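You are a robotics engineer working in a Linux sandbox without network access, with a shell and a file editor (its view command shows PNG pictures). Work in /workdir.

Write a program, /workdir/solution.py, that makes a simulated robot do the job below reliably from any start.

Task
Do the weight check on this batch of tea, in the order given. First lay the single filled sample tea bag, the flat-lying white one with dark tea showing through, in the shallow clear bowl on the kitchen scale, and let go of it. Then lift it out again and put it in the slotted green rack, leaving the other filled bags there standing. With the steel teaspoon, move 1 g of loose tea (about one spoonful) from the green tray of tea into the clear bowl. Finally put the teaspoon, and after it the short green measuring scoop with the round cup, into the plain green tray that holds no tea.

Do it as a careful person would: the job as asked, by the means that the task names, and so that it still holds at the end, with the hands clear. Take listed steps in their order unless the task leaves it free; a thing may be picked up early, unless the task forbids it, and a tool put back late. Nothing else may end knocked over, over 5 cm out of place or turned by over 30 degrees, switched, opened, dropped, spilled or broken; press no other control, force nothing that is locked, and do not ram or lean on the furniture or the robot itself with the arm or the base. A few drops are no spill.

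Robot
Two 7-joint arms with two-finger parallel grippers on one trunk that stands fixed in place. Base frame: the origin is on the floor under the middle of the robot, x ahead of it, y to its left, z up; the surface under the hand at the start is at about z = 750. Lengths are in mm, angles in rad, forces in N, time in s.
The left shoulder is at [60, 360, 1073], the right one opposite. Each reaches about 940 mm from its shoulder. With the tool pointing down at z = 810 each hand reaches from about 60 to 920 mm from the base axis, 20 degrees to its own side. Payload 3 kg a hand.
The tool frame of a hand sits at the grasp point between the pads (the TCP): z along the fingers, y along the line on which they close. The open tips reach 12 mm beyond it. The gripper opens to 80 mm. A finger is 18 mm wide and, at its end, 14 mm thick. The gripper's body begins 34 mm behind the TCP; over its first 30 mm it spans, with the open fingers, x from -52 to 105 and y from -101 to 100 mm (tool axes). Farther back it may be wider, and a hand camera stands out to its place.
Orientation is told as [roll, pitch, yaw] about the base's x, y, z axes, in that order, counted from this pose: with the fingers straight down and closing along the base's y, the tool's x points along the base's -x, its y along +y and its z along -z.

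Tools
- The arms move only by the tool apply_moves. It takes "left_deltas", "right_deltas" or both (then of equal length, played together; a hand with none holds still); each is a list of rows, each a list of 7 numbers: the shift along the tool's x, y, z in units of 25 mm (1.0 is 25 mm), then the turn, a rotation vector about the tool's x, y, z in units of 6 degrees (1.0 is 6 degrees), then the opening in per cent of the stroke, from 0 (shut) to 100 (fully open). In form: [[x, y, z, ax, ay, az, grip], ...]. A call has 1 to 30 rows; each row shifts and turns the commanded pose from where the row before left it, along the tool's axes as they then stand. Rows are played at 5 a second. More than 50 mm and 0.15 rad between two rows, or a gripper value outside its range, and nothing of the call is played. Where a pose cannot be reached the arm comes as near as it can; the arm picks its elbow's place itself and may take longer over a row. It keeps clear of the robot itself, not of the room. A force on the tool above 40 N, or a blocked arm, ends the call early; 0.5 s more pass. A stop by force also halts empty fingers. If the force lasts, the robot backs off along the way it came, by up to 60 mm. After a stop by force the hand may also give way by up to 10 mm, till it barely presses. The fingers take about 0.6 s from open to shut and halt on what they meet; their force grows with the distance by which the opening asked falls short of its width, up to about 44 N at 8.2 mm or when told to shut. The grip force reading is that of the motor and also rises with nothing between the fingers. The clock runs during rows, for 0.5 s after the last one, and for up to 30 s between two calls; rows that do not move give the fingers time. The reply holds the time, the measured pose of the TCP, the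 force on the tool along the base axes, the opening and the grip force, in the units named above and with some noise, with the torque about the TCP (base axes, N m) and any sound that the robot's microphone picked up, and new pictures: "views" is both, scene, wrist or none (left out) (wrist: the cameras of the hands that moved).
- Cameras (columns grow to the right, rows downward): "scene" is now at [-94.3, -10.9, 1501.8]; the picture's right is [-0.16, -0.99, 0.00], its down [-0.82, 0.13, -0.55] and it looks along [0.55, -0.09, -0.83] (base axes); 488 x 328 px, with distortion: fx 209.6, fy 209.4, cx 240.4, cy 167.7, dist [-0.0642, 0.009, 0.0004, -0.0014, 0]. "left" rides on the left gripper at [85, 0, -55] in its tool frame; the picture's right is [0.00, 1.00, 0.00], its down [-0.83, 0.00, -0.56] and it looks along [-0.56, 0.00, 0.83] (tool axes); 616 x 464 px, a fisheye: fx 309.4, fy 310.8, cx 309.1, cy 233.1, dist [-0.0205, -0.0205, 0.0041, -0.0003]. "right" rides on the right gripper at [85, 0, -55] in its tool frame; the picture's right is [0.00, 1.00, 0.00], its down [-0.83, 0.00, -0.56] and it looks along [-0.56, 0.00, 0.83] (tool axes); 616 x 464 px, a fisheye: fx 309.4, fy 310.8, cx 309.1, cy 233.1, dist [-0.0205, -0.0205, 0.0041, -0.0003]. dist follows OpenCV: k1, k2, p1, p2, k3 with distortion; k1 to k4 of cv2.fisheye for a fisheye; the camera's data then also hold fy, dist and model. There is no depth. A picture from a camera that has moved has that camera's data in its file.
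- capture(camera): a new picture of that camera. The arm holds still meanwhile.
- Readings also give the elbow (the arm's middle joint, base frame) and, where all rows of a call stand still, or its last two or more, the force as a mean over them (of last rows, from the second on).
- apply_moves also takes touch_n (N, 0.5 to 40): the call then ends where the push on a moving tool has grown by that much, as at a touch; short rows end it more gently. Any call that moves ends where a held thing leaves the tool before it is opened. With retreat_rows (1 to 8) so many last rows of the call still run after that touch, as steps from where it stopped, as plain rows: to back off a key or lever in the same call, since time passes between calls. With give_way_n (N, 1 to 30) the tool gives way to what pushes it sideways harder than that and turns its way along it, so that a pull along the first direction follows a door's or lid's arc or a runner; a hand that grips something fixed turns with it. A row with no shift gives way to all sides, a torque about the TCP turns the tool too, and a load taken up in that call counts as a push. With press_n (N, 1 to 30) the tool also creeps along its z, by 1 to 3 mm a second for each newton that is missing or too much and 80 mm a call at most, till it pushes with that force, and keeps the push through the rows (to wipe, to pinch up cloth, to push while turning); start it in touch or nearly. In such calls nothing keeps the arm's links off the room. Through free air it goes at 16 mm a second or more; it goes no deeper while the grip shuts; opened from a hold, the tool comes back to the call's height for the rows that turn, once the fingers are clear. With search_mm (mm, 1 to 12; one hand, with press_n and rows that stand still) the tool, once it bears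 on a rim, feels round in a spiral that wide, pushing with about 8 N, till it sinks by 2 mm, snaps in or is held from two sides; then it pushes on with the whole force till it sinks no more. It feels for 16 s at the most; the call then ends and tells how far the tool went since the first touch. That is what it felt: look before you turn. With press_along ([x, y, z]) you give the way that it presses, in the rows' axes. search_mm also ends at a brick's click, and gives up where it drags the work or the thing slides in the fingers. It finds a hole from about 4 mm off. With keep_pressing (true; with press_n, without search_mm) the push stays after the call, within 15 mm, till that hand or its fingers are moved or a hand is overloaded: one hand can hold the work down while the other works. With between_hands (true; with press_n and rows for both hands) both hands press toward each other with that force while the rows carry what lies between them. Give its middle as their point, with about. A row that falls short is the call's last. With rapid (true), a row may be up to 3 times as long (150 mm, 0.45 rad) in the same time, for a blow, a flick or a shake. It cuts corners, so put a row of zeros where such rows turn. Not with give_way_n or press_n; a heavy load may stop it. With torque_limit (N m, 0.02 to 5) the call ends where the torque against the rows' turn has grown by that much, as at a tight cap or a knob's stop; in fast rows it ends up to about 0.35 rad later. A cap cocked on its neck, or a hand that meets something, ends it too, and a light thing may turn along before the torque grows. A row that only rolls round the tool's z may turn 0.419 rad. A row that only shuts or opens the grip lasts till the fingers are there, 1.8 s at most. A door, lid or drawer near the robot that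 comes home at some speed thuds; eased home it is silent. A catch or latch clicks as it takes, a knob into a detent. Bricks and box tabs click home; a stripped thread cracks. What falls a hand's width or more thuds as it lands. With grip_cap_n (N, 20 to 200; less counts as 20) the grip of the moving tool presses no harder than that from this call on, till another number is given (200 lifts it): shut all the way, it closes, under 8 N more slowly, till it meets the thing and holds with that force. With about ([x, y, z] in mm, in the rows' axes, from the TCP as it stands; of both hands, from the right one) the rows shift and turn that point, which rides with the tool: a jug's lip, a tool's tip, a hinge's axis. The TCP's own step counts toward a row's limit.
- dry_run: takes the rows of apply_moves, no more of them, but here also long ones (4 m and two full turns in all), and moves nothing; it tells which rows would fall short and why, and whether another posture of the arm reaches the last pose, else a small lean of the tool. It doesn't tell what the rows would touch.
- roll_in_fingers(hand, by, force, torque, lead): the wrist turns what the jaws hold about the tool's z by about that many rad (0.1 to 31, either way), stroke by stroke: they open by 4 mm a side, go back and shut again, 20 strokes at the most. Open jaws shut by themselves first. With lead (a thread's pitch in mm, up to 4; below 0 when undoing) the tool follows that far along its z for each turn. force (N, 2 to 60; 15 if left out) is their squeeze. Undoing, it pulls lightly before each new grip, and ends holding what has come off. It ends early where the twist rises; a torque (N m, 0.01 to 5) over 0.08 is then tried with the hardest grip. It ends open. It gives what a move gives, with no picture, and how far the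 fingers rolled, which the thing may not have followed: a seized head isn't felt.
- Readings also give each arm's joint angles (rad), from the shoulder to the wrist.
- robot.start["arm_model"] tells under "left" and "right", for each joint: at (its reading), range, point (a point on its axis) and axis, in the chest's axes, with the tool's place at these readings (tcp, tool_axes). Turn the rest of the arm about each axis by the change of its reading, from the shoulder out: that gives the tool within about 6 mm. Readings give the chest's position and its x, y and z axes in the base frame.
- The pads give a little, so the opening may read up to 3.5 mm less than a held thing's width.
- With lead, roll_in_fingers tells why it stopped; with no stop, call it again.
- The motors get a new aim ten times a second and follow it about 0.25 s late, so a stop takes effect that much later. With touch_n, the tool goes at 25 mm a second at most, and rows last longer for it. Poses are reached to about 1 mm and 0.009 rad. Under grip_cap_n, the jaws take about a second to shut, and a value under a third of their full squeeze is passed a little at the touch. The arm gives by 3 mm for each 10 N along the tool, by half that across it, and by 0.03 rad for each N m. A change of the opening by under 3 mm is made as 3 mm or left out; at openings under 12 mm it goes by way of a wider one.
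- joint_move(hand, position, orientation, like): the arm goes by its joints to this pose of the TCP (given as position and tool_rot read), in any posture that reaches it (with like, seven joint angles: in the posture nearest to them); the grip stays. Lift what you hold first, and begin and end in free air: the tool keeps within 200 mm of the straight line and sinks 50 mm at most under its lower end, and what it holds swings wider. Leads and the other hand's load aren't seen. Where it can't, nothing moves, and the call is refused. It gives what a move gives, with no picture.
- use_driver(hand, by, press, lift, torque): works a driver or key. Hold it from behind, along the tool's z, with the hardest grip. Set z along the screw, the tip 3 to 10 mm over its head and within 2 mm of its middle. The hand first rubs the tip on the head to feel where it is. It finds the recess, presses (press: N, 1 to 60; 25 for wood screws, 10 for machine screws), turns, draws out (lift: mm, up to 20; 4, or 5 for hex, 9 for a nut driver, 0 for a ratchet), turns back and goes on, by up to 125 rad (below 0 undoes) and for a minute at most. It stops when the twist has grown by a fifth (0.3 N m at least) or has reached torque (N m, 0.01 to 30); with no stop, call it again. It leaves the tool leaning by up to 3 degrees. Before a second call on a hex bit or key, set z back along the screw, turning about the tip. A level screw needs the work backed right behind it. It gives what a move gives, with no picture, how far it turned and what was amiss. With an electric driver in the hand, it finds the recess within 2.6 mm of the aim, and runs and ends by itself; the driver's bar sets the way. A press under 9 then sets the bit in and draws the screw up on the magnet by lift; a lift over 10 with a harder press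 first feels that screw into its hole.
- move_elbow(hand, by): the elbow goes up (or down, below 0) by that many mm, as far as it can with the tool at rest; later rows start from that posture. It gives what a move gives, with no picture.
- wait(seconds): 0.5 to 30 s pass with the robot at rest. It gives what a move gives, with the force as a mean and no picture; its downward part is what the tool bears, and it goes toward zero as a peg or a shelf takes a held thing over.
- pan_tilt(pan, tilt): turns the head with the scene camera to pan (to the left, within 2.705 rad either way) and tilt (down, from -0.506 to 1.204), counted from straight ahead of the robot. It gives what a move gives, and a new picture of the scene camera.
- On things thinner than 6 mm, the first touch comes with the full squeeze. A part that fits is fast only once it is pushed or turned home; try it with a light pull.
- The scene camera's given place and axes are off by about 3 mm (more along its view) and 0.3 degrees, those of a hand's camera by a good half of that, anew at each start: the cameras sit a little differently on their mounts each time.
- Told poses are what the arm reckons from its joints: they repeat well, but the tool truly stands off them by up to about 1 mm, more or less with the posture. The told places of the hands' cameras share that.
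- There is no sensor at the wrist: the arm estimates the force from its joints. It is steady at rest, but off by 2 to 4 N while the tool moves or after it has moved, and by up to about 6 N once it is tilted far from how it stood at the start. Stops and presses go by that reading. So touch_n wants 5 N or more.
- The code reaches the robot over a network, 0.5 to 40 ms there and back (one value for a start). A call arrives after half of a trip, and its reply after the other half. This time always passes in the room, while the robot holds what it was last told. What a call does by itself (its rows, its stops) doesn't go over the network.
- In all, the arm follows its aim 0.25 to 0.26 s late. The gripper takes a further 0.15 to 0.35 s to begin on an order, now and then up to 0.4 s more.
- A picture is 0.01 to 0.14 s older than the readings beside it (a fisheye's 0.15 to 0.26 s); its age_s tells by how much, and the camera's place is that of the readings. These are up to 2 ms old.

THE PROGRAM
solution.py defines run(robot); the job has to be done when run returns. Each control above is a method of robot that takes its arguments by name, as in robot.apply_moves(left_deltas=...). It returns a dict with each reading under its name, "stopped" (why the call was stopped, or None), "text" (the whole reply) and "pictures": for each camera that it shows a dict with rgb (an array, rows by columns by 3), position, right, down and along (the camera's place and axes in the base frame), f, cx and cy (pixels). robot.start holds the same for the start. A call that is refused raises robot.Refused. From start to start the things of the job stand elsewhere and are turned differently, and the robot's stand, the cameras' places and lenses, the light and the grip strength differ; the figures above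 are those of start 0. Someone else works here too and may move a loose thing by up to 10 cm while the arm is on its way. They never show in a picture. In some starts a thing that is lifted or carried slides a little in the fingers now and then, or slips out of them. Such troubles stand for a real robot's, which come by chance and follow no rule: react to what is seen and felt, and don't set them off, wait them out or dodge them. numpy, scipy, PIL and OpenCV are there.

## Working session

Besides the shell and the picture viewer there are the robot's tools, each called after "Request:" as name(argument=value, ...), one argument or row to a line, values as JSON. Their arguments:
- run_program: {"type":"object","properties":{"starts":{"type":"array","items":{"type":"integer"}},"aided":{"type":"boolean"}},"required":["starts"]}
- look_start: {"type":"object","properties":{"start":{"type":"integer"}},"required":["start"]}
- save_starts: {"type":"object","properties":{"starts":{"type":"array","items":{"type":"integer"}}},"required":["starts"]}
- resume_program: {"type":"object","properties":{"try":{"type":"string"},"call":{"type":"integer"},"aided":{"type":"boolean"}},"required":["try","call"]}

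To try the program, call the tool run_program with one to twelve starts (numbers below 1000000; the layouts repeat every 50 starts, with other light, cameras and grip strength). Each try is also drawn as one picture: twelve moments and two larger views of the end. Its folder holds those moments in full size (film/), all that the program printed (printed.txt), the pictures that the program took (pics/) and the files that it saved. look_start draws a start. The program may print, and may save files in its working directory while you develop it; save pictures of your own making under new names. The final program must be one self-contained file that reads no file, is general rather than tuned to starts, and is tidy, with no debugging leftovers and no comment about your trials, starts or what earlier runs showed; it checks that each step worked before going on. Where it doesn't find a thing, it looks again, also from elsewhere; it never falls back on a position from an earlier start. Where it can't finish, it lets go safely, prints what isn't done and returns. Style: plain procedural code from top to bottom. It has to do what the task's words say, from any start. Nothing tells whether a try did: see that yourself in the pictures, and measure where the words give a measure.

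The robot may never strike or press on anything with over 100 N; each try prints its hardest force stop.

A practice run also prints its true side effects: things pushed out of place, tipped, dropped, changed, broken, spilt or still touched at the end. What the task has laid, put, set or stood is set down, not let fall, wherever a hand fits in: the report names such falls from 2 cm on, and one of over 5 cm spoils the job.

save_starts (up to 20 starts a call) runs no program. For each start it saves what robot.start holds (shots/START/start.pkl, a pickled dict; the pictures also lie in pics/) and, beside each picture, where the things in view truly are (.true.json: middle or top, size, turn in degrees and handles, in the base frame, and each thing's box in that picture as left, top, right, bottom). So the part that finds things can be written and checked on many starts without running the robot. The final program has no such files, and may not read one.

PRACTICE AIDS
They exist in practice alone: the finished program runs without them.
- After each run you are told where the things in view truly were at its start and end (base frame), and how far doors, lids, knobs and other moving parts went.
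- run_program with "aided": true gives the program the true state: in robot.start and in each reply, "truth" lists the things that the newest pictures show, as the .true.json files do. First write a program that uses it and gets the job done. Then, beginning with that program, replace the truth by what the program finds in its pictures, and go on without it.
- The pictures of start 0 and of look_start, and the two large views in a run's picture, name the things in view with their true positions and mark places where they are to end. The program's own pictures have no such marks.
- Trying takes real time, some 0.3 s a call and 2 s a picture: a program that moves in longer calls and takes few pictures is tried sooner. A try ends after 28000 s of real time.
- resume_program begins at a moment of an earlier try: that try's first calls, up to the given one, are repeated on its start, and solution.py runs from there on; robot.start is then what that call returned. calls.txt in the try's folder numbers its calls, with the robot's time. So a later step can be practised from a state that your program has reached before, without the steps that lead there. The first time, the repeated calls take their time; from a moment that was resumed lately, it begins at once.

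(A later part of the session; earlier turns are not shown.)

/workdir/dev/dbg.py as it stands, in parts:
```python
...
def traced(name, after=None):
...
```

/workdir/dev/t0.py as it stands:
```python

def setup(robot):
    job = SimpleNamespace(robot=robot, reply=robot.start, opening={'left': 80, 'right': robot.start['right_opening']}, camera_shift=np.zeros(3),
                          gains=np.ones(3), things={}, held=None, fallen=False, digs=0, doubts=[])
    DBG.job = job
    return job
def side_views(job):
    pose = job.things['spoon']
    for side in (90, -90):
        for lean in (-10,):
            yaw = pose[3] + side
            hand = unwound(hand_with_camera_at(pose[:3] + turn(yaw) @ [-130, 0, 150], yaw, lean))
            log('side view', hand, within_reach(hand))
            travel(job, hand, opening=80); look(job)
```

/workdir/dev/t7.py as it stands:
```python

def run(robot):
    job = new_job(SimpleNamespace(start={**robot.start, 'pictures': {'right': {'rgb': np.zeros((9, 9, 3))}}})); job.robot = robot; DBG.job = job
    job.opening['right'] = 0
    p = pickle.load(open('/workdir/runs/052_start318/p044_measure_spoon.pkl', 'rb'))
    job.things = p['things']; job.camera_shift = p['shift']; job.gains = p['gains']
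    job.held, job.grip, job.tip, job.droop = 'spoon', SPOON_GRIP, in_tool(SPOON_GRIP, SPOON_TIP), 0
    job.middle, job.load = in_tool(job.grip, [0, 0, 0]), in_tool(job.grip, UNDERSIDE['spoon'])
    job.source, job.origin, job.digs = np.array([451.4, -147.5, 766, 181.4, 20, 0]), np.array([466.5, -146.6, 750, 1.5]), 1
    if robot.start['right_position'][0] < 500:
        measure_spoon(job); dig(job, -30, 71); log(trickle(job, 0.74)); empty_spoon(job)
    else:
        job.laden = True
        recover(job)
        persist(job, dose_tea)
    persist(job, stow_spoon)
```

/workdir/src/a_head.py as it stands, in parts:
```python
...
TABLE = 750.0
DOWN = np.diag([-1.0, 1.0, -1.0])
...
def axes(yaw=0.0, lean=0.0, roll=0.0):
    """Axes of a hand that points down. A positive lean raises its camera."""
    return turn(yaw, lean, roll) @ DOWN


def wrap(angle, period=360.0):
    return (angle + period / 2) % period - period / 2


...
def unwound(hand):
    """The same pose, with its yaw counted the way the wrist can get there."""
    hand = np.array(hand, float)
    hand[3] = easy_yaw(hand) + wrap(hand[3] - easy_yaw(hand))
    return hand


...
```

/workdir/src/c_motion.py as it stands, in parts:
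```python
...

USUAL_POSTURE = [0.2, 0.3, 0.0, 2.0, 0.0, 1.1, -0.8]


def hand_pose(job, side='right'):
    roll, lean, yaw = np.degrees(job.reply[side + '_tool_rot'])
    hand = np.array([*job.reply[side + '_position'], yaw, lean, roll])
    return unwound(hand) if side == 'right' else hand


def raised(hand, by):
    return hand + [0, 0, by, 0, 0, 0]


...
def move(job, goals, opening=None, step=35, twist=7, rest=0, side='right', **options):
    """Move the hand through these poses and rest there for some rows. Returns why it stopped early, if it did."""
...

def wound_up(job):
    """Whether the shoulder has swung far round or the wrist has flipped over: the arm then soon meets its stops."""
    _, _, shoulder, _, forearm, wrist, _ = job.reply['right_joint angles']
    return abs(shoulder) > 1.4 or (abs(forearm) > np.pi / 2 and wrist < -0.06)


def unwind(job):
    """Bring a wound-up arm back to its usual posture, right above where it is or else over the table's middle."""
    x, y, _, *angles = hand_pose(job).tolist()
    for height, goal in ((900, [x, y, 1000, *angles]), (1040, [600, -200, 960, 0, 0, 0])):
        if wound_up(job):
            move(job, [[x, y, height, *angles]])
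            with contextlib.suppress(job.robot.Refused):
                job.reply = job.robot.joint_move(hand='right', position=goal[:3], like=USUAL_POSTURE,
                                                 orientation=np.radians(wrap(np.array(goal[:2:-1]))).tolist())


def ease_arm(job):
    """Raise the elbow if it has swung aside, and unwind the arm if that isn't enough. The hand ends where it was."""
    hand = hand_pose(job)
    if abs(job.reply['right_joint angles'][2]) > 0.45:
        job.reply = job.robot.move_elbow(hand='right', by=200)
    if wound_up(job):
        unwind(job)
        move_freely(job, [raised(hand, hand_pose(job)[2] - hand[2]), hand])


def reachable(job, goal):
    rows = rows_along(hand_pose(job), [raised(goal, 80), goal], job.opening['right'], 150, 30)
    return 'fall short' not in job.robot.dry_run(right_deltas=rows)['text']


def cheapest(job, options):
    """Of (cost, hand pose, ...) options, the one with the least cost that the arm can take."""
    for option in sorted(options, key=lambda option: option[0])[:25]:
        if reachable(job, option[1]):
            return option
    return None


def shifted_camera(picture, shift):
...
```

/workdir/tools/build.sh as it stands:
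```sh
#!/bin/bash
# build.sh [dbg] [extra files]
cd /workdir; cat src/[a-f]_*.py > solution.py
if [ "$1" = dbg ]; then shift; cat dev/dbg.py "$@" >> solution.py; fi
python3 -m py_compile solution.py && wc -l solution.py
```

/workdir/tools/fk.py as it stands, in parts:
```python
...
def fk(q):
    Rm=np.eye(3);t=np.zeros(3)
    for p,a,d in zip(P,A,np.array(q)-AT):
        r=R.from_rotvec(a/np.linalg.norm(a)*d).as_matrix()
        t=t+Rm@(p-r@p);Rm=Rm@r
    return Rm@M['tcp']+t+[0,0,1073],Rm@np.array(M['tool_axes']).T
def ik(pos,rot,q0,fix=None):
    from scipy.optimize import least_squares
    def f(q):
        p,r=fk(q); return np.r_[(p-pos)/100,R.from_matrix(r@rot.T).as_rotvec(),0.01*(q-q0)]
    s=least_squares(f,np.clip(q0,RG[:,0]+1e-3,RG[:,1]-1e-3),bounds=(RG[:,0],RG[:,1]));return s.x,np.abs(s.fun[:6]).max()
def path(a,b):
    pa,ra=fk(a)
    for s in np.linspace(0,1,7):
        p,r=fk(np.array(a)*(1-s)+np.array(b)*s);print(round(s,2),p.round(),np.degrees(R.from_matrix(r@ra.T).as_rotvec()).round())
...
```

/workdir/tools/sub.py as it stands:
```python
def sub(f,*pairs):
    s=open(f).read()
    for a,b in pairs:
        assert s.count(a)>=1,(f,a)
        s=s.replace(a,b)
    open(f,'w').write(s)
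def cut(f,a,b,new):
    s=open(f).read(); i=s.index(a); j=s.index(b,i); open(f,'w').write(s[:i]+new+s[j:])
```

Request:
resume_program(
  try="052_start318",
  call=245,
  aided=true,
)

```text
start 318: the program ran to its end; ended at 391 s after 1 calls; force stops 0; side effects: teaspoon is still touched; picture: runs/056_start318/film.png
truly, at the start (base frame, mm): sample tea bag middle [490.0, 17.0, 757.0], turned -90.0 degrees; weighing bowl middle [629.0, -364.0, 801.0], turned -90.0 degrees; slotted rack middle [701.0, 215.0, 781.0], turned -90.0 degrees; teaspoon middle [443.0, -277.0, 757.0], turned -104.0 degrees; tea tray middle [702.0, -180.0, 780.0], turned -88.0 degrees; bright green tray middle [691.0, -14.0, 780.0], turned -87.0 degrees; measuring scoop middle [439.0, -522.0, 763.0], turned -66.0 degrees; tare button middle [539.0, -351.0, 772.0], slid to -0.0 (shut 0.0, open 2.0); power button middle [545.0, -331.0, 772.0], slid to -0.0 (shut 0.0, open 2.0); kitchen scale middle [606.0, -358.0, 766.0], turned -105.0 degrees; empty tea bag middle [666.0, -515.0, 797.0]; empty tea bag middle [576.0, -502.0, 756.0]; empty tea bag middle [577.0, -506.0, 758.0]; empty tea bag middle [567.0, -508.0, 754.0]; pink basket middle [647.0, -512.0, 786.0], turned -91.0 degrees; empty tea bag middle [576.0, -513.0, 755.0]
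truly, at the end (base frame, mm): sample tea bag middle [547.0, 167.0, 781.0]; weighing bowl middle [629.0, -364.0, 801.0], turned -90.0 degrees; slotted rack middle [701.0, 216.0, 781.0], turned -90.0 degrees; teaspoon middle [456.0, -187.0, 822.0], turned 1.0 degrees; tea tray middle [702.0, -180.0, 780.0], turned -88.0 degrees; bright green tray middle [691.0, -14.0, 780.0], turned -87.0 degrees; measuring scoop middle [439.0, -522.0, 763.0], turned -66.0 degrees; power button middle [545.0, -331.0, 772.0], slid to -0.0 (shut 0.0, open 2.0); tare button middle [539.0, -351.0, 772.0], slid to -0.0 (shut 0.0, open 2.0); kitchen scale middle [606.0, -358.0, 766.0], turned -105.0 degrees; filled tea bag middle [603.0, 123.0, 825.0], turned -89.0 degrees; empty tea bag middle [576.0, -502.0, 756.0]; green spoon middle [700.0, 25.0, 762.0], turned 0.0 degrees; empty tea bag middle [577.0, -506.0, 758.0]; filled tea bag middle [623.0, 124.0, 825.0], turned -90.0 degrees; filled tea bag middle [640.0, 123.0, 824.0], turned -89.0 degrees
truly, parts that move: tare button slides from 0 (shut) to 2 (open) mm: -0 at the start, -0 to -0 on the way, -0 at the end; power button slides from 0 (shut) to 2 (open) mm: -0 at the start, -0 to -0 on the way, -0 at the end
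start ([1.24, 0.37, -0.98, 2.53, -1.79, -0.2, -0.99], [441.8, -187.5, 831.0, 181.4, 20.2, 0.0])
ok 0 181 [0.27, 0.19, 0, 2.6, -1.6, 0.1, -1.3] ([0.26, 0.18, -0.0, 2.62, -1.58, 0.08, -1.34], [441.9, -187.5, 830.9, 180.9, 19.8, 0.1]) 390.8
, 0.18, -0.03]
right_opening: 5.9
right_finger_force: 35.0
right_joint angles: [0.258, 0.185, -0.003, 2.621, -1.58, 0.082, -1.335]
right_elbow: [195.1, -325.0, 1367.8]
chest position: [-0.0, -0.2, 1073.0]
chest axes: [[1.0, 0.0, 0.0], [0.0, 1.0, 0.0], [0.0, 0.0, 1.0]]
head pan, tilt: [-0.059, 0.873]
```

Request:
resume_program(
  try="054_start318",
  call=248,
  aided=true,
)

```text
start 318: the program ran to its end; ended at 396 s after 48 calls; force stops 0; side effects: teaspoon is still touched; picture: runs/057_start318/film.png
truly, at the start (base frame, mm): sample tea bag middle [490.0, 17.0, 757.0], turned -90.0 degrees; weighing bowl middle [629.0, -364.0, 801.0], turned -90.0 degrees; slotted rack middle [701.0, 215.0, 781.0], turned -90.0 degrees; teaspoon middle [443.0, -277.0, 757.0], turned -104.0 degrees; tea tray middle [702.0, -180.0, 780.0], turned -88.0 degrees; bright green tray middle [691.0, -14.0, 780.0], turned -87.0 degrees; measuring scoop middle [439.0, -522.0, 763.0], turned -66.0 degrees; tare button middle [539.0, -351.0, 772.0], slid to -0.0 (shut 0.0, open 2.0); power button middle [545.0, -331.0, 772.0], slid to -0.0 (shut 0.0, open 2.0); kitchen scale middle [606.0, -358.0, 766.0], turned -105.0 degrees; empty tea bag middle [666.0, -515.0, 797.0]; empty tea bag middle [576.0, -502.0, 756.0]; empty tea bag middle [577.0, -506.0, 758.0]; empty tea bag middle [567.0, -508.0, 754.0]; pink basket middle [647.0, -512.0, 786.0], turned -91.0 degrees; empty tea bag middle [576.0, -513.0, 755.0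]
truly, at the end (base frame, mm): sample tea bag middle [547.0, 167.0, 781.0]; weighing bowl middle [629.0, -364.0, 801.0], turned -90.0 degrees; slotted rack middle [701.0, 216.0, 781.0], turned -90.0 degrees; teaspoon middle [457.0, -191.0, 931.0], turned 1.0 degrees; tea tray middle [702.0, -180.0, 780.0], turned -88.0 degrees; bright green tray middle [691.0, -14.0, 780.0], turned -87.0 degrees; measuring scoop middle [439.0, -522.0, 763.0], turned -66.0 degrees; power button middle [545.0, -331.0, 772.0], slid to -0.0 (shut 0.0, open 2.0); tare button middle [539.0, -351.0, 772.0], slid to -0.0 (shut 0.0, open 2.0); kitchen scale middle [606.0, -358.0, 766.0], turned -105.0 degrees; filled tea bag middle [603.0, 123.0, 825.0], turned -89.0 degrees; empty tea bag middle [576.0, -502.0, 756.0]; filled tea bag middle [623.0, 124.0, 825.0], turned -90.0 degrees; empty tea bag middle [567.0, -508.0, 754.0]; empty tea bag middle [577.0, -506.0, 758.0]; green spoon middle [700.0, 25.0, 762.0], turned 0.0 degrees
truly, parts that move: tare button slides from 0 (shut) to 2 (open) mm: -0 at the start, -0 to -0 on the way, -0 at the end; power button slides from 0 (shut) to 2 (open) mm: -0 at the start, -0 to -0 on the way, -0 at the end
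used 40 150 [0.2, 0.3, 0.0, 2.0, 0.0, 1.1, -0.8] it found no way there; nothing moved
refused 40 150 None it found no way there; nothing moved
refused 40 90 [0.27, 0.19, 0, 2.6, -1.6, 0.1, -1.3] it found no way there; nothing moved
refused 40 90 [0.2, 0.3, 0.0, 2.0, 0.0, 1.1, -0.8] it found no way there; nothing moved
refused 40 90 None it found no way there; nothing moved
refused 40 0 [0.27, 0.19, 0, 2.6, -1.6, 0.1, -1.3] it found no way there; nothing moved
refused 40 0 [0.2, 0.3, 0.0, 2.0, 0.0, 1.1, -0.8] it found no way there; nothing moved
refused 40 0 None it found no way there; nothing moved
refused 100 181 [0.27, 0.19, 0, 2.6, -1.6, 0.1, -1.3] it found no way there; nothing moved
refused 100 181 [0.2, 0.3, 0.0, 2.0, 0.0, 1.1, -0.8] it found no way there; nothing moved
refused 100 181 None it found no way there; nothing moved
refused 100 150 [0.27, 0.19, 0, 2.6, -1.6, 0.1, -1.3] it found no way there; nothing moved
refused 100 150 [0.2, 0.3, 0.0, 2.0, 0.0, 1.1, -0.8] it found no way there; nothing moved
refused 100 150 None it found no way there; nothing moved
refused 100 90 [0.27, 0.19, 0, 2.6, -1.6, 0.1, -1.3] it found no way there; nothing moved
refused 100 90 [0.2, 0.3, 0.0, 2.0, 0.0, 1.1, -0.8] it found no way there; nothing moved
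refused 100 90 None it found no way there; nothing moved
refused 100 0 [0.27, 0.19, 0, 2.6, -1.6, 0.1, -1.3] it found no way there; nothing moved
refused 100 0 [0.2, 0.3, 0.0, 2.0, 0.0, 1.1, -0.8] it found no way there; nothing moved
refused 100 0 None it found no way there; nothing moved
refused 170 181 [0.27, 0.19, 0, 2.6, -1.6, 0.1, -1.3] it found no way there; nothing moved
refused 170 181 [0.2, 0.3, 0.0, 2.0, 0.0, 1.1, -0.8] it found no way there; nothing moved
refused 170 181 None it found no way there; nothing moved
refused 170 150 [0.27, 0.19, 0, 2.6, -1.6, 0.1, -1.3] it found no way there; nothing moved
refused 170 150 [0.2, 0.3, 0.0, 2.0, 0.0, 1.1, -0.8] it found no way there; nothing moved
refused 170 150 None it found no way there; nothing moved
refused 170 90 [0.27, 0.19, 0, 2.6, -1.6, 0.1, -1.3] it found no way there; nothing moved
refused 170 90 [0.2, 0.3, 0.0, 2.0, 0.0, 1.1, -0.8] it found no way there; nothing moved
refused 170 90 None it found no way there; nothing moved
refused 170 0 [0.27, 0.19, 0, 2.6, -1.6, 0.1, -1.3] it found no way there; nothing moved
refused 170 0 [0.2, 0.3, 0.0, 2.0, 0.0, 1.1, -0.8] it found no way there; nothing moved
refused 170 0 None it found no way there; nothing moved
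```

Request:
resume_program(
  try="052_start318",
  call=250,
  aided=true,
)

```text
start 318: the program ran to its end; ended at 394 s after 48 calls; force stops 0; side effects: teaspoon is still touched; picture: runs/058_start318/film.png
truly, at the start (base frame, mm): sample tea bag middle [490.0, 17.0, 757.0], turned -90.0 degrees; weighing bowl middle [629.0, -364.0, 801.0], turned -90.0 degrees; slotted rack middle [701.0, 215.0, 781.0], turned -90.0 degrees; teaspoon middle [443.0, -277.0, 757.0], turned -104.0 degrees; tea tray middle [702.0, -180.0, 780.0], turned -88.0 degrees; bright green tray middle [691.0, -14.0, 780.0], turned -87.0 degrees; measuring scoop middle [439.0, -522.0, 763.0], turned -66.0 degrees; tare button middle [539.0, -351.0, 772.0], slid to -0.0 (shut 0.0, open 2.0); power button middle [545.0, -331.0, 772.0], slid to -0.0 (shut 0.0, open 2.0); kitchen scale middle [606.0, -358.0, 766.0], turned -105.0 degrees; empty tea bag middle [666.0, -515.0, 797.0]; empty tea bag middle [576.0, -502.0, 756.0]; empty tea bag middle [577.0, -506.0, 758.0]; empty tea bag middle [567.0, -508.0, 754.0]; pink basket middle [647.0, -512.0, 786.0], turned -91.0 degrees; empty tea bag middle [576.0, -513.0, 755.0]
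truly, at the end (base frame, mm): sample tea bag middle [547.0, 167.0, 781.0]; weighing bowl middle [629.0, -364.0, 801.0], turned -90.0 degrees; slotted rack middle [701.0, 216.0, 781.0], turned -90.0 degrees; teaspoon middle [662.0, -212.0, 847.0], turned 2.0 degrees; tea tray middle [702.0, -180.0, 780.0], turned -88.0 degrees; bright green tray middle [691.0, -14.0, 780.0], turned -87.0 degrees; measuring scoop middle [439.0, -522.0, 763.0], turned -66.0 degrees; kitchen scale middle [606.0, -358.0, 766.0], turned -105.0 degrees; power button middle [545.0, -331.0, 772.0], slid to -0.0 (shut 0.0, open 2.0); tare button middle [539.0, -351.0, 772.0], slid to -0.0 (shut 0.0, open 2.0); green spoon middle [700.0, 25.0, 762.0], turned 0.0 degrees; empty tea bag middle [666.0, -515.0, 797.0]; pink basket middle [647.0, -512.0, 786.0], turned -91.0 degrees; bag bundle middle [695.0, -514.0, 798.0], turned -91.0 degrees; empty tea bag middle [576.0, -502.0, 756.0]; bag bundle middle [720.0, -514.0, 798.0], turned -92.0 degrees
truly, parts that move: tare button slides from 0 (shut) to 2 (open) mm: -0 at the start, -0 to -0 on the way, -0 at the end; power button slides from 0 (shut) to 2 (open) mm: -0 at the start, -0 to -0 on the way, -0 at the end
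used 40 150 [0.2, 0.3, 0.0, 2.0, 0.0, 1.1, -0.8] it found no way there; nothing moved
refused 40 150 None it found no way there; nothing moved
refused 40 90 [0.27, 0.19, 0, 2.6, -1.6, 0.1, -1.3] it found no way there; nothing moved
refused 40 90 [0.2, 0.3, 0.0, 2.0, 0.0, 1.1, -0.8] it found no way there; nothing moved
refused 40 90 None it found no way there; nothing moved
refused 40 0 [0.27, 0.19, 0, 2.6, -1.6, 0.1, -1.3] it found no way there; nothing moved
refused 40 0 [0.2, 0.3, 0.0, 2.0, 0.0, 1.1, -0.8] it found no way there; nothing moved
refused 40 0 None it found no way there; nothing moved
refused 100 181 [0.27, 0.19, 0, 2.6, -1.6, 0.1, -1.3] it found no way there; nothing moved
refused 100 181 [0.2, 0.3, 0.0, 2.0, 0.0, 1.1, -0.8] it found no way there; nothing moved
refused 100 181 None it found no way there; nothing moved
refused 100 150 [0.27, 0.19, 0, 2.6, -1.6, 0.1, -1.3] it found no way there; nothing moved
refused 100 150 [0.2, 0.3, 0.0, 2.0, 0.0, 1.1, -0.8] it found no way there; nothing moved
refused 100 150 None it found no way there; nothing moved
refused 100 90 [0.27, 0.19, 0, 2.6, -1.6, 0.1, -1.3] it found no way there; nothing moved
refused 100 90 [0.2, 0.3, 0.0, 2.0, 0.0, 1.1, -0.8] it found no way there; nothing moved
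refused 100 90 None it found no way there; nothing moved
refused 100 0 [0.27, 0.19, 0, 2.6, -1.6, 0.1, -1.3] it found no way there; nothing moved
refused 100 0 [0.2, 0.3, 0.0, 2.0, 0.0, 1.1, -0.8] it found no way there; nothing moved
refused 100 0 None it found no way there; nothing moved
refused 170 181 [0.27, 0.19, 0, 2.6, -1.6, 0.1, -1.3] it found no way there; nothing moved
refused 170 181 [0.2, 0.3, 0.0, 2.0, 0.0, 1.1, -0.8] it found no way there; nothing moved
refused 170 181 None it found no way there; nothing moved
refused 170 150 [0.27, 0.19, 0, 2.6, -1.6, 0.1, -1.3] it found no way there; nothing moved
refused 170 150 [0.2, 0.3, 0.0, 2.0, 0.0, 1.1, -0.8] it found no way there; nothing moved
refused 170 150 None it found no way there; nothing moved
refused 170 90 [0.27, 0.19, 0, 2.6, -1.6, 0.1, -1.3] it found no way there; nothing moved
refused 170 90 [0.2, 0.3, 0.0, 2.0, 0.0, 1.1, -0.8] it found no way there; nothing moved
refused 170 90 None it found no way there; nothing moved
refused 170 0 [0.27, 0.19, 0, 2.6, -1.6, 0.1, -1.3] it found no way there; nothing moved
refused 170 0 [0.2, 0.3, 0.0, 2.0, 0.0, 1.1, -0.8] it found no way there; nothing moved
refused 170 0 None it found no way there; nothing moved
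```

```bash
cd /workdir; head -5 runs/057_start318/printed.txt runs/058_start318/printed.txt; cat > dev/t8.py <<'E'

def J(job): return np.round(job.reply['right_joint angles'], 2).tolist(), hand_pose(job).round(1).tolist()
def run(robot):
    job = setup(robot); job.opening['right'] = 0
    print('start', J(job))
    move(job, [raised(hand_pose(job), 60)])
    for k in range(8):
        h = hand_pose(job); print(J(job)); res = []
        for up in (0, 80):
            for like in (None, [0.27, 0.19, 0, 2.6, -1.6, 0.1, -1.3], USUAL_POSTURE):
                try:
                    kw = {'like': like} if like else {}
                    job.reply = robot.joint_move(hand='right', position=[h[0], h[1], h[2] + up], orientation=job.reply['right_tool_rot'], **kw)
                    print('ok', up, like, J(job), job.reply['t'])
                    if not wound_up(job): return
                except robot.Refused as e: res.append('no')
        print(res)
        move(job, [h + [0, 0, 0, 0, 6, 0]])
E
tools/build.sh dbg dev/t0.py dev/t8.py
```

```text
==> runs/057_start318/printed.txt <==
start ([1.67, 0.53, -1.45, 2.42, -2.13, -0.51, -0.56], [443.1, -189.9, 899.9, 181.4, 19.6, 0.0])
refused 0 181 [0.27, 0.19, 0, 2.6, -1.6, 0.1, -1.3] it found no way there; nothing moved
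refused 0 181 [0.2, 0.3, 0.0, 2.0, 0.0, 1.1, -0.8] it found no way there; nothing moved
ok 0 181 None ([1.68, 0.53, -1.46, 2.43, -2.12, -0.49, -0.56], [443.6, -190.2, 899.6, 180.8, 20.1, 0.0]) 391.8
 -0.16]

==> runs/058_start318/printed.txt <==
start ([0.51, 0.75, -0.36, 1.54, -2.85, -0.57, 0.03], [648.7, -212.1, 856.4, 181.8, 19.8, 0.0])
refused 0 181 [0.27, 0.19, 0, 2.6, -1.6, 0.1, -1.3] it found no way there; nothing moved
refused 0 181 [0.2, 0.3, 0.0, 2.0, 0.0, 1.1, -0.8] it found no way there; nothing moved
refused 0 181 None it found no way there; nothing moved
refused 0 150 [0.27, 0.19, 0, 2.6, -1.6, 0.1, -1.3] it found no way there; nothing moved
1326 solution.py
```

Request:
resume_program(
  try="052_start318",
  call=250,
  aided=true,
)

```text
start 318: the program ran to its end; ended at 400 s after 17 calls; force stops 0; side effects: teaspoon is still touched; picture: runs/059_start318/film.png
truly, at the start (base frame, mm): sample tea bag middle [490.0, 17.0, 757.0], turned -90.0 degrees; weighing bowl middle [629.0, -364.0, 801.0], turned -90.0 degrees; slotted rack middle [701.0, 215.0, 781.0], turned -90.0 degrees; teaspoon middle [443.0, -277.0, 757.0], turned -104.0 degrees; tea tray middle [702.0, -180.0, 780.0], turned -88.0 degrees; bright green tray middle [691.0, -14.0, 780.0], turned -87.0 degrees; measuring scoop middle [439.0, -522.0, 763.0], turned -66.0 degrees; tare button middle [539.0, -351.0, 772.0], slid to -0.0 (shut 0.0, open 2.0); power button middle [545.0, -331.0, 772.0], slid to -0.0 (shut 0.0, open 2.0); kitchen scale middle [606.0, -358.0, 766.0], turned -105.0 degrees; empty tea bag middle [666.0, -515.0, 797.0]; empty tea bag middle [576.0, -502.0, 756.0]; empty tea bag middle [577.0, -506.0, 758.0]; empty tea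 bag middle [567.0, -508.0, 754.0]; pink basket middle [647.0, -512.0, 786.0], turned -91.0 degrees; empty tea bag middle [576.0, -513.0, 755.0]
truly, at the end (base frame, mm): sample tea bag middle [547.0, 167.0, 781.0]; weighing bowl middle [629.0, -364.0, 801.0], turned -90.0 degrees; slotted rack middle [701.0, 216.0, 781.0], turned -90.0 degrees; teaspoon middle [662.0, -213.0, 860.0], turned 2.0 degrees; tea tray middle [702.0, -180.0, 780.0], turned -88.0 degrees; bright green tray middle [691.0, -14.0, 780.0], turned -87.0 degrees; measuring scoop middle [439.0, -522.0, 763.0], turned -66.0 degrees; kitchen scale middle [606.0, -358.0, 766.0], turned -105.0 degrees; power button middle [545.0, -331.0, 772.0], slid to -0.0 (shut 0.0, open 2.0); tare button middle [539.0, -351.0, 772.0], slid to -0.0 (shut 0.0, open 2.0); green spoon middle [700.0, 25.0, 762.0], turned 0.0 degrees; empty tea bag middle [666.0, -515.0, 797.0]; bag bundle middle [695.0, -514.0, 798.0], turned -91.0 degrees; pink basket middle [647.0, -512.0, 786.0], turned -91.0 degrees; empty tea bag middle [576.0, -502.0, 756.0]; bag bundle middle [720.0, -514.0, 798.0], turned -92.0 degrees
truly, parts that move: tare button slides from 0 (shut) to 2 (open) mm: -0 at the start, -0 to -0 on the way, -0 at the end; power button slides from 0 (shut) to 2 (open) mm: -0 at the start, -0 to -0 on the way, -0 at the end
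start ([0.51, 0.75, -0.36, 1.54, -2.85, -0.57, 0.03], [648.7, -212.1, 856.4, 181.8, 19.8, 0.0])
([0.52, 0.72, -0.37, 1.55, -2.85, -0.57, 0.03], [647.3, -213.2, 865.4, 181.8, 20.2, 0.1])
['no', 'no', 'no', 'no', 'no', 'no']
([0.56, 0.66, -0.38, 1.68, -2.86, -0.41, 0.03], [647.0, -213.8, 864.8, 181.8, 26.3, 0.1])
['no', 'no', 'no', 'no', 'no', 'no']
([0.59, 0.6, -0.4, 1.78, -2.86, -0.26, 0.04], [647.2, -213.4, 865.8, 181.7, 32.0, -0.2])
ok 0 None ([0.8, 0.64, -0.77, 1.96, -1.87, -0.33, -0.92], [647.3, -214.2, 865.8, 181.7, 32.1, -0.4]) 397.7
ok 0 [0.27, 0.19, 0, 2.6, -1.6, 0.1, -1.3] ([-0.06, 0.45, 0.18, 2.13, -1.57, 0.1, -1.56], [647.0, -213.8, 866.0, 181.8, 32.0, -0.5]) 399.9
```

```bash
cd /workdir; python3 - <<'E'
import sys; sys.path.insert(0,'tools')
from sub import *
cut('src/c_motion.py','def unwind(job):','def reachable(','''def change_posture(job, hand):
    """Go to a pose by the joints, into the usual posture, if the arm finds a way."""
    with contextlib.suppress(job.robot.Refused):
        job.reply = job.robot.joint_move(hand='right', position=hand[:3].tolist(), like=USUAL_POSTURE,
                                         orientation=np.radians(wrap(hand[:2:-1])).tolist())


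def ease_arm(job):
    """Keep the arm near its usual posture. The hand ends where it was.

    A flipped wrist is straightened before it is turned over, so that the hand hardly swings.
    """
    hand = hand_pose(job)
    if abs(job.reply['right_joint angles'][2]) > 0.45:
        job.reply = job.robot.move_elbow(hand='right', by=200)
    if wound_up(job):
        *_, wrist, twist = job.reply['right_joint angles']
        tilt = Rotation.from_rotvec(max(-wrist, 0) / 1.5 * np.array([np.sin(twist), np.cos(twist), 0]))
        straight = Rotation.from_matrix(axes(*hand[3:]) @ tilt.as_matrix() @ DOWN).as_euler('ZYX', degrees=True)
        move(job, [unwound([*hand[:3], *straight])])
        change_posture(job, hand_pose(job))
        move(job, [hand])


def unwind(job):
    """Get a wound-up arm out of that: a little above where it is, or else high over the table."""
    if wound_up(job):
        move(job, [raised(hand_pose(job), max(0, TABLE + 130 - hand_pose(job)[2]))])
        ease_arm(job)
    if wound_up(job):
        move(job, [raised(hand_pose(job), 1040 - hand_pose(job)[2])])
        change_posture(job, np.array([600, -200, 980, 0, 0, 0]))


''')
E
cat >> dev/dbg.py <<'E'
traced('change_posture', lambda j, r, *a: 'joints %s hand %s' % (np.round(j.reply['right_joint angles'], 2).tolist(), hand_pose(j)))
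E
tools/build.sh dbg dev/t7.py; awk 'length>120' src/*.py
```

```text
1324 solution.py
```

Request:
resume_program(
  try="052_start318",
  call=245,
  aided=true,
)

```text
start 318: the program ran to its end; ended at 464 s after 50 calls; force stops 0; side effects: none; picture: runs/060_start318/film.png
truly, at the start (base frame, mm): sample tea bag middle [490.0, 17.0, 757.0], turned -90.0 degrees; weighing bowl middle [629.0, -364.0, 801.0], turned -90.0 degrees; slotted rack middle [701.0, 215.0, 781.0], turned -90.0 degrees; teaspoon middle [443.0, -277.0, 757.0], turned -104.0 degrees; tea tray middle [702.0, -180.0, 780.0], turned -88.0 degrees; bright green tray middle [691.0, -14.0, 780.0], turned -87.0 degrees; measuring scoop middle [439.0, -522.0, 763.0], turned -66.0 degrees; tare button middle [539.0, -351.0, 772.0], slid to -0.0 (shut 0.0, open 2.0); power button middle [545.0, -331.0, 772.0], slid to -0.0 (shut 0.0, open 2.0); kitchen scale middle [606.0, -358.0, 766.0], turned -105.0 degrees; empty tea bag middle [666.0, -515.0, 797.0]; empty tea bag middle [576.0, -502.0, 756.0]; empty tea bag middle [577.0, -506.0, 758.0]; empty tea bag middle [567.0, -508.0, 754.0]; pink basket middle [647.0, -512.0, 786.0], turned -91.0 degrees; empty tea bag middle [576.0, -513.0, 755.0]
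truly, at the end (base frame, mm): sample tea bag middle [547.0, 167.0, 781.0]; weighing bowl middle [629.0, -364.0, 801.0], turned -90.0 degrees; slotted rack middle [701.0, 216.0, 781.0], turned -90.0 degrees; teaspoon middle [721.0, -37.0, 761.0], turned 3.0 degrees; tea tray middle [702.0, -180.0, 780.0], turned -88.0 degrees; bright green tray middle [691.0, -14.0, 780.0], turned -87.0 degrees; green spoon middle [700.0, 25.0, 762.0], turned 0.0 degrees; filled tea bag middle [751.0, 123.0, 828.0], turned -90.0 degrees; filled tea bag middle [769.0, 123.0, 825.0], turned -90.0 degrees; filled tea bag middle [734.0, 121.0, 827.0], turned -91.0 degrees; filled tea bag middle [790.0, 123.0, 826.0], turned -91.0 degrees; filled tea bag middle [717.0, 124.0, 824.0], turned -91.0 degrees; filled tea bag middle [807.0, 123.0, 827.0], turned -91.0 degrees; filled tea bag middle [695.0, 123.0, 825.0], turned -90.0 degrees; filled tea bag middle [825.0, 123.0, 825.0], turned -90.0 degrees; filled tea bag middle [678.0, 123.0, 825.0], turned -91.0 degrees
truly, parts that move: tare button slides from 0 (shut) to 2 (open) mm: -0 at the start, -0 to -0 on the way, -0 at the end; power button slides from 0 (shut) to 2 (open) mm: -0 at the start, -0 to -0 on the way, -0 at the end
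```

Request:
resume_program(
  try="052_start318",
  call=250,
  aided=true,
)

```text
start 318: the program crashed; ended at 400 s after 22 calls; force stops 0; side effects: teaspoon is still touched; picture: runs/061_start318/film.png
truly, at the start (base frame, mm): sample tea bag middle [490.0, 17.0, 757.0], turned -90.0 degrees; weighing bowl middle [629.0, -364.0, 801.0], turned -90.0 degrees; slotted rack middle [701.0, 215.0, 781.0], turned -90.0 degrees; teaspoon middle [443.0, -277.0, 757.0], turned -104.0 degrees; tea tray middle [702.0, -180.0, 780.0], turned -88.0 degrees; bright green tray middle [691.0, -14.0, 780.0], turned -87.0 degrees; measuring scoop middle [439.0, -522.0, 763.0], turned -66.0 degrees; tare button middle [539.0, -351.0, 772.0], slid to -0.0 (shut 0.0, open 2.0); power button middle [545.0, -331.0, 772.0], slid to -0.0 (shut 0.0, open 2.0); kitchen scale middle [606.0, -358.0, 766.0], turned -105.0 degrees; empty tea bag middle [666.0, -515.0, 797.0]; empty tea bag middle [576.0, -502.0, 756.0]; empty tea bag middle [577.0, -506.0, 758.0]; empty tea bag middle [567.0, -508.0, 754.0]; pink basket middle [647.0, -512.0, 786.0], turned -91.0 degrees; empty tea bag middle [576.0, -513.0, 755.0]
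truly, at the end (base frame, mm): sample tea bag middle [547.0, 167.0, 781.0]; weighing bowl middle [629.0, -364.0, 801.0], turned -90.0 degrees; slotted rack middle [701.0, 216.0, 781.0], turned -90.0 degrees; teaspoon middle [658.0, -214.0, 880.0], turned 2.0 degrees; tea tray middle [702.0, -180.0, 780.0], turned -88.0 degrees; bright green tray middle [691.0, -14.0, 780.0], turned -87.0 degrees; measuring scoop middle [439.0, -522.0, 763.0], turned -66.0 degrees; power button middle [545.0, -331.0, 772.0], slid to -0.0 (shut 0.0, open 2.0); kitchen scale middle [606.0, -358.0, 766.0], turned -105.0 degrees; tare button middle [539.0, -351.0, 772.0], slid to -0.0 (shut 0.0, open 2.0); green spoon middle [700.0, 25.0, 762.0], turned 0.0 degrees; empty tea bag middle [666.0, -515.0, 797.0]; bag bundle middle [695.0, -514.0, 798.0], turned -91.0 degrees; pink basket middle [647.0, -512.0, 786.0], turned -91.0 degrees; bag bundle middle [720.0, -514.0, 798.0], turned -92.0 degrees; empty tea bag middle [576.0, -502.0, 756.0]
truly, parts that move: tare button slides from 0 (shut) to 2 (open) mm: -0 at the start, -0 to -0 on the way, -0 at the end; power button slides from 0 (shut) to 2 (open) mm: -0 at the start, -0 to -0 on the way, -0 at the end
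Traceback (most recent call last):
  File "solution.py", line 1322, in run
    recover(job)
    ~~~~~~~^^^^^
  File "solution.py", line 1280, in w
    try: r = fn(job, *a, **k)
             ~~^^^^^^^^^^^^^^
  File "solution.py", line 1191, in recover
    empty_spoon(job)
    ~~~~~~~~~~~^^^^^
  File "solution.py", line 1080, in empty_spoon
    raise Mishap('the spoon cannot be tipped over the tea tray')
<run_path>.Mishap: the spoon cannot be tipped over the tea tray
```

```bash
cd /workdir; cat runs/060_start318/log.txt runs/061_start318/log.txt | cut -c1-220; sed -n '250,262p' runs/061_start318/calls.txt
```

```text
 393.3   change_posture [ 443.2 -189.9  830.3  182.1   24.7    8. ] -> None joints [1.66, 0.47, -1.24, 2.76, -0.82, -0.16, -1.78] hand [ 442.8 -190.5  830.1  182.1   24.8    8.1]
 394.9  measure_spoon -> [-1.9  4.4  0.1] p1 truetilt 4 mytilt 4.7 open 5.4
 405.1  dig -30 71 -> None 
 412.7  pour bowl (-5 -16) 1.61 21 -> None 
 416.1  weigh_by_eye -> 0.8095561 clumps 9.6 p2
 423.9  pour bowl (-5 14) 1.61 30 -> None 
 427.4  weigh_by_eye -> 0.90903676 clumps 10.8 p3
 427.4  0.90903676
 436.2  pour tea tray (-30 0) 1.61 68 -> None 
 439.9   measure_spoon -> [-5.1 14.6 -0.2] p4 truetilt 7 mytilt 9.9 open 5.4
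 439.9   choose_drop plain tray .. (180) .. (0) -> [716.3 -38.3 788.1 183.3  18.6   0. ] 
 454.1   set_down [716.3 -38.3 788.1 183.3  18.6   0. ] -> None hand [715.6 -38.6 832.6 183.2  18.7   0.1] open 18.4 f 0 elbow [ 280. -185. 1240.]
 464.1   spot pic spoon [723.5 -39.9 753.    3.2] 130 -> ([723.  -38.7 753.    3.1] 0.30) p6 err [ 2.  -1.7  0.1] tilt 0
 464.1  persist stow_spoon -> True 
 397.6    change_posture [ 646.9 -213.6  879.4  181.3   42.5   -0.8] -> None joints [0.56, 0.47, -0.37, 1.98, -2.66, 0.0, -0.22] hand [ 646.9 -213.6  879.4  181.3   42.5   -0.8]
 399.7    change_posture [ 600 -200  980    0    0    0] -> None joints [0.52, 0.66, -0.37, 1.59, -2.85, -0.57, 0.02] hand [ 643.9 -215.   888.3  181.9   21.1   -0.7]
 399.7   unwind -> None joints [0.52, 0.66, -0.37, 1.59, -2.85, -0.57, 0.02] hand [ 643.9 -215.   888.3  181.9   21.1   -0.7]
 399.7  recover !! Mishap('the spoon cannot be tipped over the tea tray')
250 393.6 s apply_moves
251 394.5 s apply_moves
252 395.4 s apply_moves
253 396.2 s apply_moves
254 397.6 s apply_moves
255 399.0 s apply_moves
256 399.7 s apply_moves
257 399.7 s dry_run
258 399.7 s dry_run
259 399.7 s dry_run
260 399.7 s dry_run
261 399.7 s dry_run
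262 399.7 s dry_run
```

```bash
cd /workdir; python3 - <<'E'
import sys; sys.path.insert(0,'tools')
from fk import *
U=np.array([0.2, 0.3, 0.0, 2.0, 0.0, 1.1, -0.8]); L=np.array([0.27, 0.19, 0, 2.6, -1.6, 0.1, -1.3])
def test(a,like,up=0):
    a=np.array(a);p,r=fk(a);b,e=ik(p+[0,0,up],r,like)
    P=[fk(a*(1-s)+b*s) for s in np.linspace(0,1,21)]
    print(' ->',b,'err %.3f'%e,'sink %.0f'%(p[2]-min(x[0][2] for x in P)),'tilt %.0f'%max(np.degrees(R.from_matrix(x[1]@r.T).magnitude()) for x in P))
for name,a in dict(A=[1.24,0.37,-0.98,2.53,-1.79,-0.2,-0.99],B=[0.59,0.6,-0.4,1.78,-2.86,-0.26,0.04],B41=[0.56,0.66,-0.38,1.68,-2.86,-0.41,0.03],D=[1.67,0.53,-1.45,2.42,-2.13,-0.51,-0.56],
   s60=[1.66,0.47,-1.24,2.76,-0.82,-0.16,-1.78],s61=[0.56,0.47,-0.37,1.98,-2.66,0,-0.22]).items():
    print(name,a)
    for like in (U,L):
        for up in (0,170): test(a,like,up)
E
```

```text
A [1.24, 0.37, -0.98, 2.53, -1.79, -0.2, -0.99]
 -> [ 0.19  0.19  0.06  2.61 -1.63  0.09 -1.3 ] err 0.000 sink 19 tilt 3
 -> [ 0.61 -0.41 -0.2   2.78 -0.48  0.47 -2.35] err 0.000 sink 0 tilt 7
 -> [ 0.26  0.19 -0.01  2.61 -1.63  0.08 -1.3 ] err 0.000 sink 17 tilt 2
 -> [ 0.82 -0.43 -0.43  2.76 -0.65  0.52 -2.24] err 0.000 sink 0 tilt 7
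B [0.59, 0.6, -0.4, 1.78, -2.86, -0.26, 0.04]
 -> [ 0.19  0.45 -0.08  2.13 -1.5   0.01 -1.55] err 0.000 sink 10 tilt 5
 -> [ 0.14  0.05  0.07  2.31 -0.43  0.25 -2.56] err 0.000 sink 0 tilt 14
 -> [ 0.15  0.45 -0.04  2.13 -1.52  0.03 -1.54] err 0.000 sink 10 tilt 5
 -> [ 0.11  0.05  0.11  2.31 -0.43  0.25 -2.56] err 0.001 sink 0 tilt 14
B41 [0.56, 0.66, -0.38, 1.68, -2.86, -0.41, 0.03]
 -> [ 0.06  0.43  0.09  2.21 -1.01  0.1  -2.07] err 0.000 sink 9 tilt 12
 -> [ 0.15  0.05  0.1   2.27 -0.26  0.39 -2.71] err 0.000 sink 0 tilt 22
 -> [-0.08  0.45  0.23  2.19 -1.13  0.15 -1.98] err 0.000 sink 11 tilt 12
 -> [ 0.12  0.05  0.13  2.27 -0.27  0.39 -2.71] err 0.000 sink 0 tilt 22
D [1.67, 0.53, -1.45, 2.42, -2.13, -0.51, -0.56]
 -> [ 0.34 -0.09 -0.02  2.81 -0.75  0.14 -2.11] err 0.000 sink 47 tilt 9
 -> [ 0.66 -0.55 -0.21  2.7  -0.39  0.71 -2.44] err 0.000 sink 9 tilt 15
 -> [ 0.48 -0.09 -0.16  2.8  -0.8   0.15 -2.07] err 0.001 sink 43 tilt 8
 -> [-0.49 -0.33  0.81  2.28 -2.86 -0.58  0.13] err 0.182 sink 27 tilt 22
s60 [1.66, 0.47, -1.24, 2.76, -0.82, -0.16, -1.78]
 -> [ 0.25  0.16  0.08  2.63 -1.65  0.27 -1.21] err 0.000 sink 50 tilt 11
 -> [ 0.5  -0.4  -0.05  2.78 -0.68  0.52 -2.14] err 0.000 sink 12 tilt 12
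 -> [ 0.32  0.16  0.02  2.63 -1.65  0.26 -1.21] err 0.000 sink 47 tilt 11
 -> [ 0.66 -0.41 -0.22  2.77 -0.78  0.56 -2.07] err 0.000 sink 9 tilt 11
s61 [0.56, 0.47, -0.37, 1.98, -2.66, 0, -0.22]
 -> [-0.16  0.43  0.33  2.11 -2.2   0.2  -0.94] err 0.001 sink 15 tilt 1
 -> [ 0.16  0.03 -0.01  2.33 -0.96  0.08 -2.09] err 0.000 sink 0 tilt 2
 -> [-0.03  0.42  0.19  2.09 -2.24  0.16 -0.86] err 0.000 sink 10 tilt 1
 -> [ 0.16  0.03 -0.02  2.33 -0.97  0.08 -2.08] err 0.001 sink 0 tilt 2
```

```bash
cd /workdir; python3 - <<'E'
import sys; sys.path.insert(0,'tools')
from sub import *
cut('src/c_motion.py','def wound_up(job):','def reachable(','''def wound_up(job):
    """Whether the shoulder has swung far round or the wrist is flipping over: the arm then soon meets its stops."""
    _, _, shoulder, _, forearm, wrist, _ = job.reply['right_joint angles']
    return abs(shoulder) > 1.4 or (abs(forearm) > 1.2 and wrist < -0.03)


def change_posture(job, hand, like):
    """Go to a pose by the joints, in a posture like this one, if the arm finds a way."""
    with contextlib.suppress(job.robot.Refused):
        job.reply = job.robot.joint_move(hand='right', position=hand[:3].tolist(), like=[float(q) for q in like],
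                                         orientation=np.radians(wrap(hand[:2:-1])).tolist())


def ease_arm(job):
    """Keep the elbow up and the wrist bent the usual way, with the hand where it is."""
    if abs(job.reply['right_joint angles'][2]) > 0.45:
        job.reply = job.robot.move_elbow(hand='right', by=200)
    if wound_up(job):
        trunk, pitch, shoulder, elbow, forearm, wrist, twist = job.reply['right_joint angles']
        eased = np.clip(forearm, -1.5, 1.5)
        like = [trunk + shoulder, pitch, 0, elbow, eased, max(wrist, 0.15), twist + forearm - eased]
        change_posture(job, hand_pose(job), like)


def straighten_wrist(job):
    """Tilt the hand a little toward the line of the forearm, if the wrist is bent backward."""
    hand, (*_, wrist, twist) = hand_pose(job), job.reply['right_joint angles']
    tilt = Rotation.from_rotvec(np.clip(-wrist, 0, 0.1) * np.array([np.sin(twist), np.cos(twist), 0]))
    angles = Rotation.from_matrix(axes(*hand[3:]) @ tilt.as_matrix() @ DOWN).as_euler('ZYX', degrees=True)
    move(job, [unwound([*hand[:3], *angles])])


def unwind(job):
    """Get a wound-up arm back to its usual posture: near where it is, or else high over the table."""
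    for _ in range(4):
        if wound_up(job):
            move(job, [raised(hand_pose(job), max(0, TABLE + 120 - hand_pose(job)[2]))])
            straighten_wrist(job)
            ease_arm(job)
    if wound_up(job):
        move(job, [raised(hand_pose(job), 1040 - hand_pose(job)[2])])
        change_posture(job, np.array([600, -200, 1000, 0, 0, 0]), [0.2, 0.3, 0, 1.7, 0, 1.1, 0.2])


''')
sub('src/c_motion.py',("USUAL_POSTURE = [0.2, 0.3, 0.0, 2.0, 0.0, 1.1, -0.8]\n\n\n",""))
E
tools/build.sh dbg dev/t7.py; awk 'length>120' src/*.py
```

```text
1325 solution.py
```

Request:
resume_program(
  try="052_start318",
  call=245,
  aided=true,
)

```text
start 318: the program ran to its end; ended at 459 s after 47 calls; force stops 0; side effects: none; picture: runs/062_start318/film.png
truly, at the start (base frame, mm): sample tea bag middle [490.0, 17.0, 757.0], turned -90.0 degrees; weighing bowl middle [629.0, -364.0, 801.0], turned -90.0 degrees; slotted rack middle [701.0, 215.0, 781.0], turned -90.0 degrees; teaspoon middle [443.0, -277.0, 757.0], turned -104.0 degrees; tea tray middle [702.0, -180.0, 780.0], turned -88.0 degrees; bright green tray middle [691.0, -14.0, 780.0], turned -87.0 degrees; measuring scoop middle [439.0, -522.0, 763.0], turned -66.0 degrees; tare button middle [539.0, -351.0, 772.0], slid to -0.0 (shut 0.0, open 2.0); power button middle [545.0, -331.0, 772.0], slid to -0.0 (shut 0.0, open 2.0); kitchen scale middle [606.0, -358.0, 766.0], turned -105.0 degrees; empty tea bag middle [666.0, -515.0, 797.0]; empty tea bag middle [576.0, -502.0, 756.0]; empty tea bag middle [577.0, -506.0, 758.0]; empty tea bag middle [567.0, -508.0, 754.0]; pink basket middle [647.0, -512.0, 786.0], turned -91.0 degrees; empty tea bag middle [576.0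, -513.0, 755.0]
truly, at the end (base frame, mm): sample tea bag middle [547.0, 167.0, 781.0]; weighing bowl middle [629.0, -364.0, 801.0], turned -90.0 degrees; slotted rack middle [701.0, 216.0, 781.0], turned -90.0 degrees; teaspoon middle [719.0, -36.0, 761.0], turned 3.0 degrees; tea tray middle [702.0, -180.0, 780.0], turned -88.0 degrees; bright green tray middle [691.0, -14.0, 780.0], turned -87.0 degrees; measuring scoop middle [439.0, -522.0, 763.0], turned -66.0 degrees; green spoon middle [700.0, 25.0, 762.0], turned 0.0 degrees; filled tea bag middle [734.0, 121.0, 827.0], turned -91.0 degrees; filled tea bag middle [751.0, 123.0, 828.0], turned -90.0 degrees; filled tea bag middle [769.0, 123.0, 825.0], turned -90.0 degrees; filled tea bag middle [717.0, 124.0, 824.0], turned -91.0 degrees; filled tea bag middle [790.0, 123.0, 826.0], turned -91.0 degrees; filled tea bag middle [695.0, 123.0, 825.0], turned -90.0 degrees; filled tea bag middle [807.0, 123.0, 827.0], turned -91.0 degrees; filled tea bag middle [678.0, 123.0, 825.0], turned -91.0 degrees
truly, parts that move: tare button slides from 0 (shut) to 2 (open) mm: -0 at the start, -0 to -0 on the way, -0 at the end; power button slides from 0 (shut) to 2 (open) mm: -0 at the start, -0 to -0 on the way, -0 at the end
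```

Request:
resume_program(
  try="052_start318",
  call=250,
  aided=true,
)

```text
start 318: the program ran to its end; ended at 582 s after 122 calls; force stops 0; side effects: none; picture: runs/063_start318/film.png
truly, at the start (base frame, mm): sample tea bag middle [490.0, 17.0, 757.0], turned -90.0 degrees; weighing bowl middle [629.0, -364.0, 801.0], turned -90.0 degrees; slotted rack middle [701.0, 215.0, 781.0], turned -90.0 degrees; teaspoon middle [443.0, -277.0, 757.0], turned -104.0 degrees; tea tray middle [702.0, -180.0, 780.0], turned -88.0 degrees; bright green tray middle [691.0, -14.0, 780.0], turned -87.0 degrees; measuring scoop middle [439.0, -522.0, 763.0], turned -66.0 degrees; tare button middle [539.0, -351.0, 772.0], slid to -0.0 (shut 0.0, open 2.0); power button middle [545.0, -331.0, 772.0], slid to -0.0 (shut 0.0, open 2.0); kitchen scale middle [606.0, -358.0, 766.0], turned -105.0 degrees; empty tea bag middle [666.0, -515.0, 797.0]; empty tea bag middle [576.0, -502.0, 756.0]; empty tea bag middle [577.0, -506.0, 758.0]; empty tea bag middle [567.0, -508.0, 754.0]; pink basket middle [647.0, -512.0, 786.0], turned -91.0 degrees; empty tea bag middle [576.0, -513.0, 755.0]
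truly, at the end (base frame, mm): sample tea bag middle [547.0, 167.0, 781.0]; weighing bowl middle [629.0, -364.0, 801.0], turned -90.0 degrees; slotted rack middle [701.0, 216.0, 781.0], turned -90.0 degrees; teaspoon middle [721.0, -37.0, 761.0], turned 4.0 degrees; tea tray middle [702.0, -180.0, 780.0], turned -88.0 degrees; bright green tray middle [691.0, -14.0, 780.0], turned -87.0 degrees; green spoon middle [700.0, 25.0, 762.0], turned 0.0 degrees; filled tea bag middle [734.0, 121.0, 827.0], turned -91.0 degrees; filled tea bag middle [751.0, 123.0, 828.0], turned -90.0 degrees; filled tea bag middle [769.0, 123.0, 825.0], turned -90.0 degrees; filled tea bag middle [717.0, 124.0, 824.0], turned -91.0 degrees; filled tea bag middle [790.0, 123.0, 826.0], turned -91.0 degrees; filled tea bag middle [695.0, 123.0, 825.0], turned -90.0 degrees; filled tea bag middle [807.0, 123.0, 827.0], turned -91.0 degrees; filled tea bag middle [678.0, 123.0, 825.0], turned -91.0 degrees; filled tea bag middle [825.0, 123.0, 825.0], turned -90.0 degrees
truly, parts that move: tare button slides from 0 (shut) to 2 (open) mm: -0 at the start, -0 to -0 on the way, -0 at the end; power button slides from 0 (shut) to 2 (open) mm: -0 at the start, -0 to -0 on the way, -0 at the end
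tea in the bowl: about 0.94 g
```

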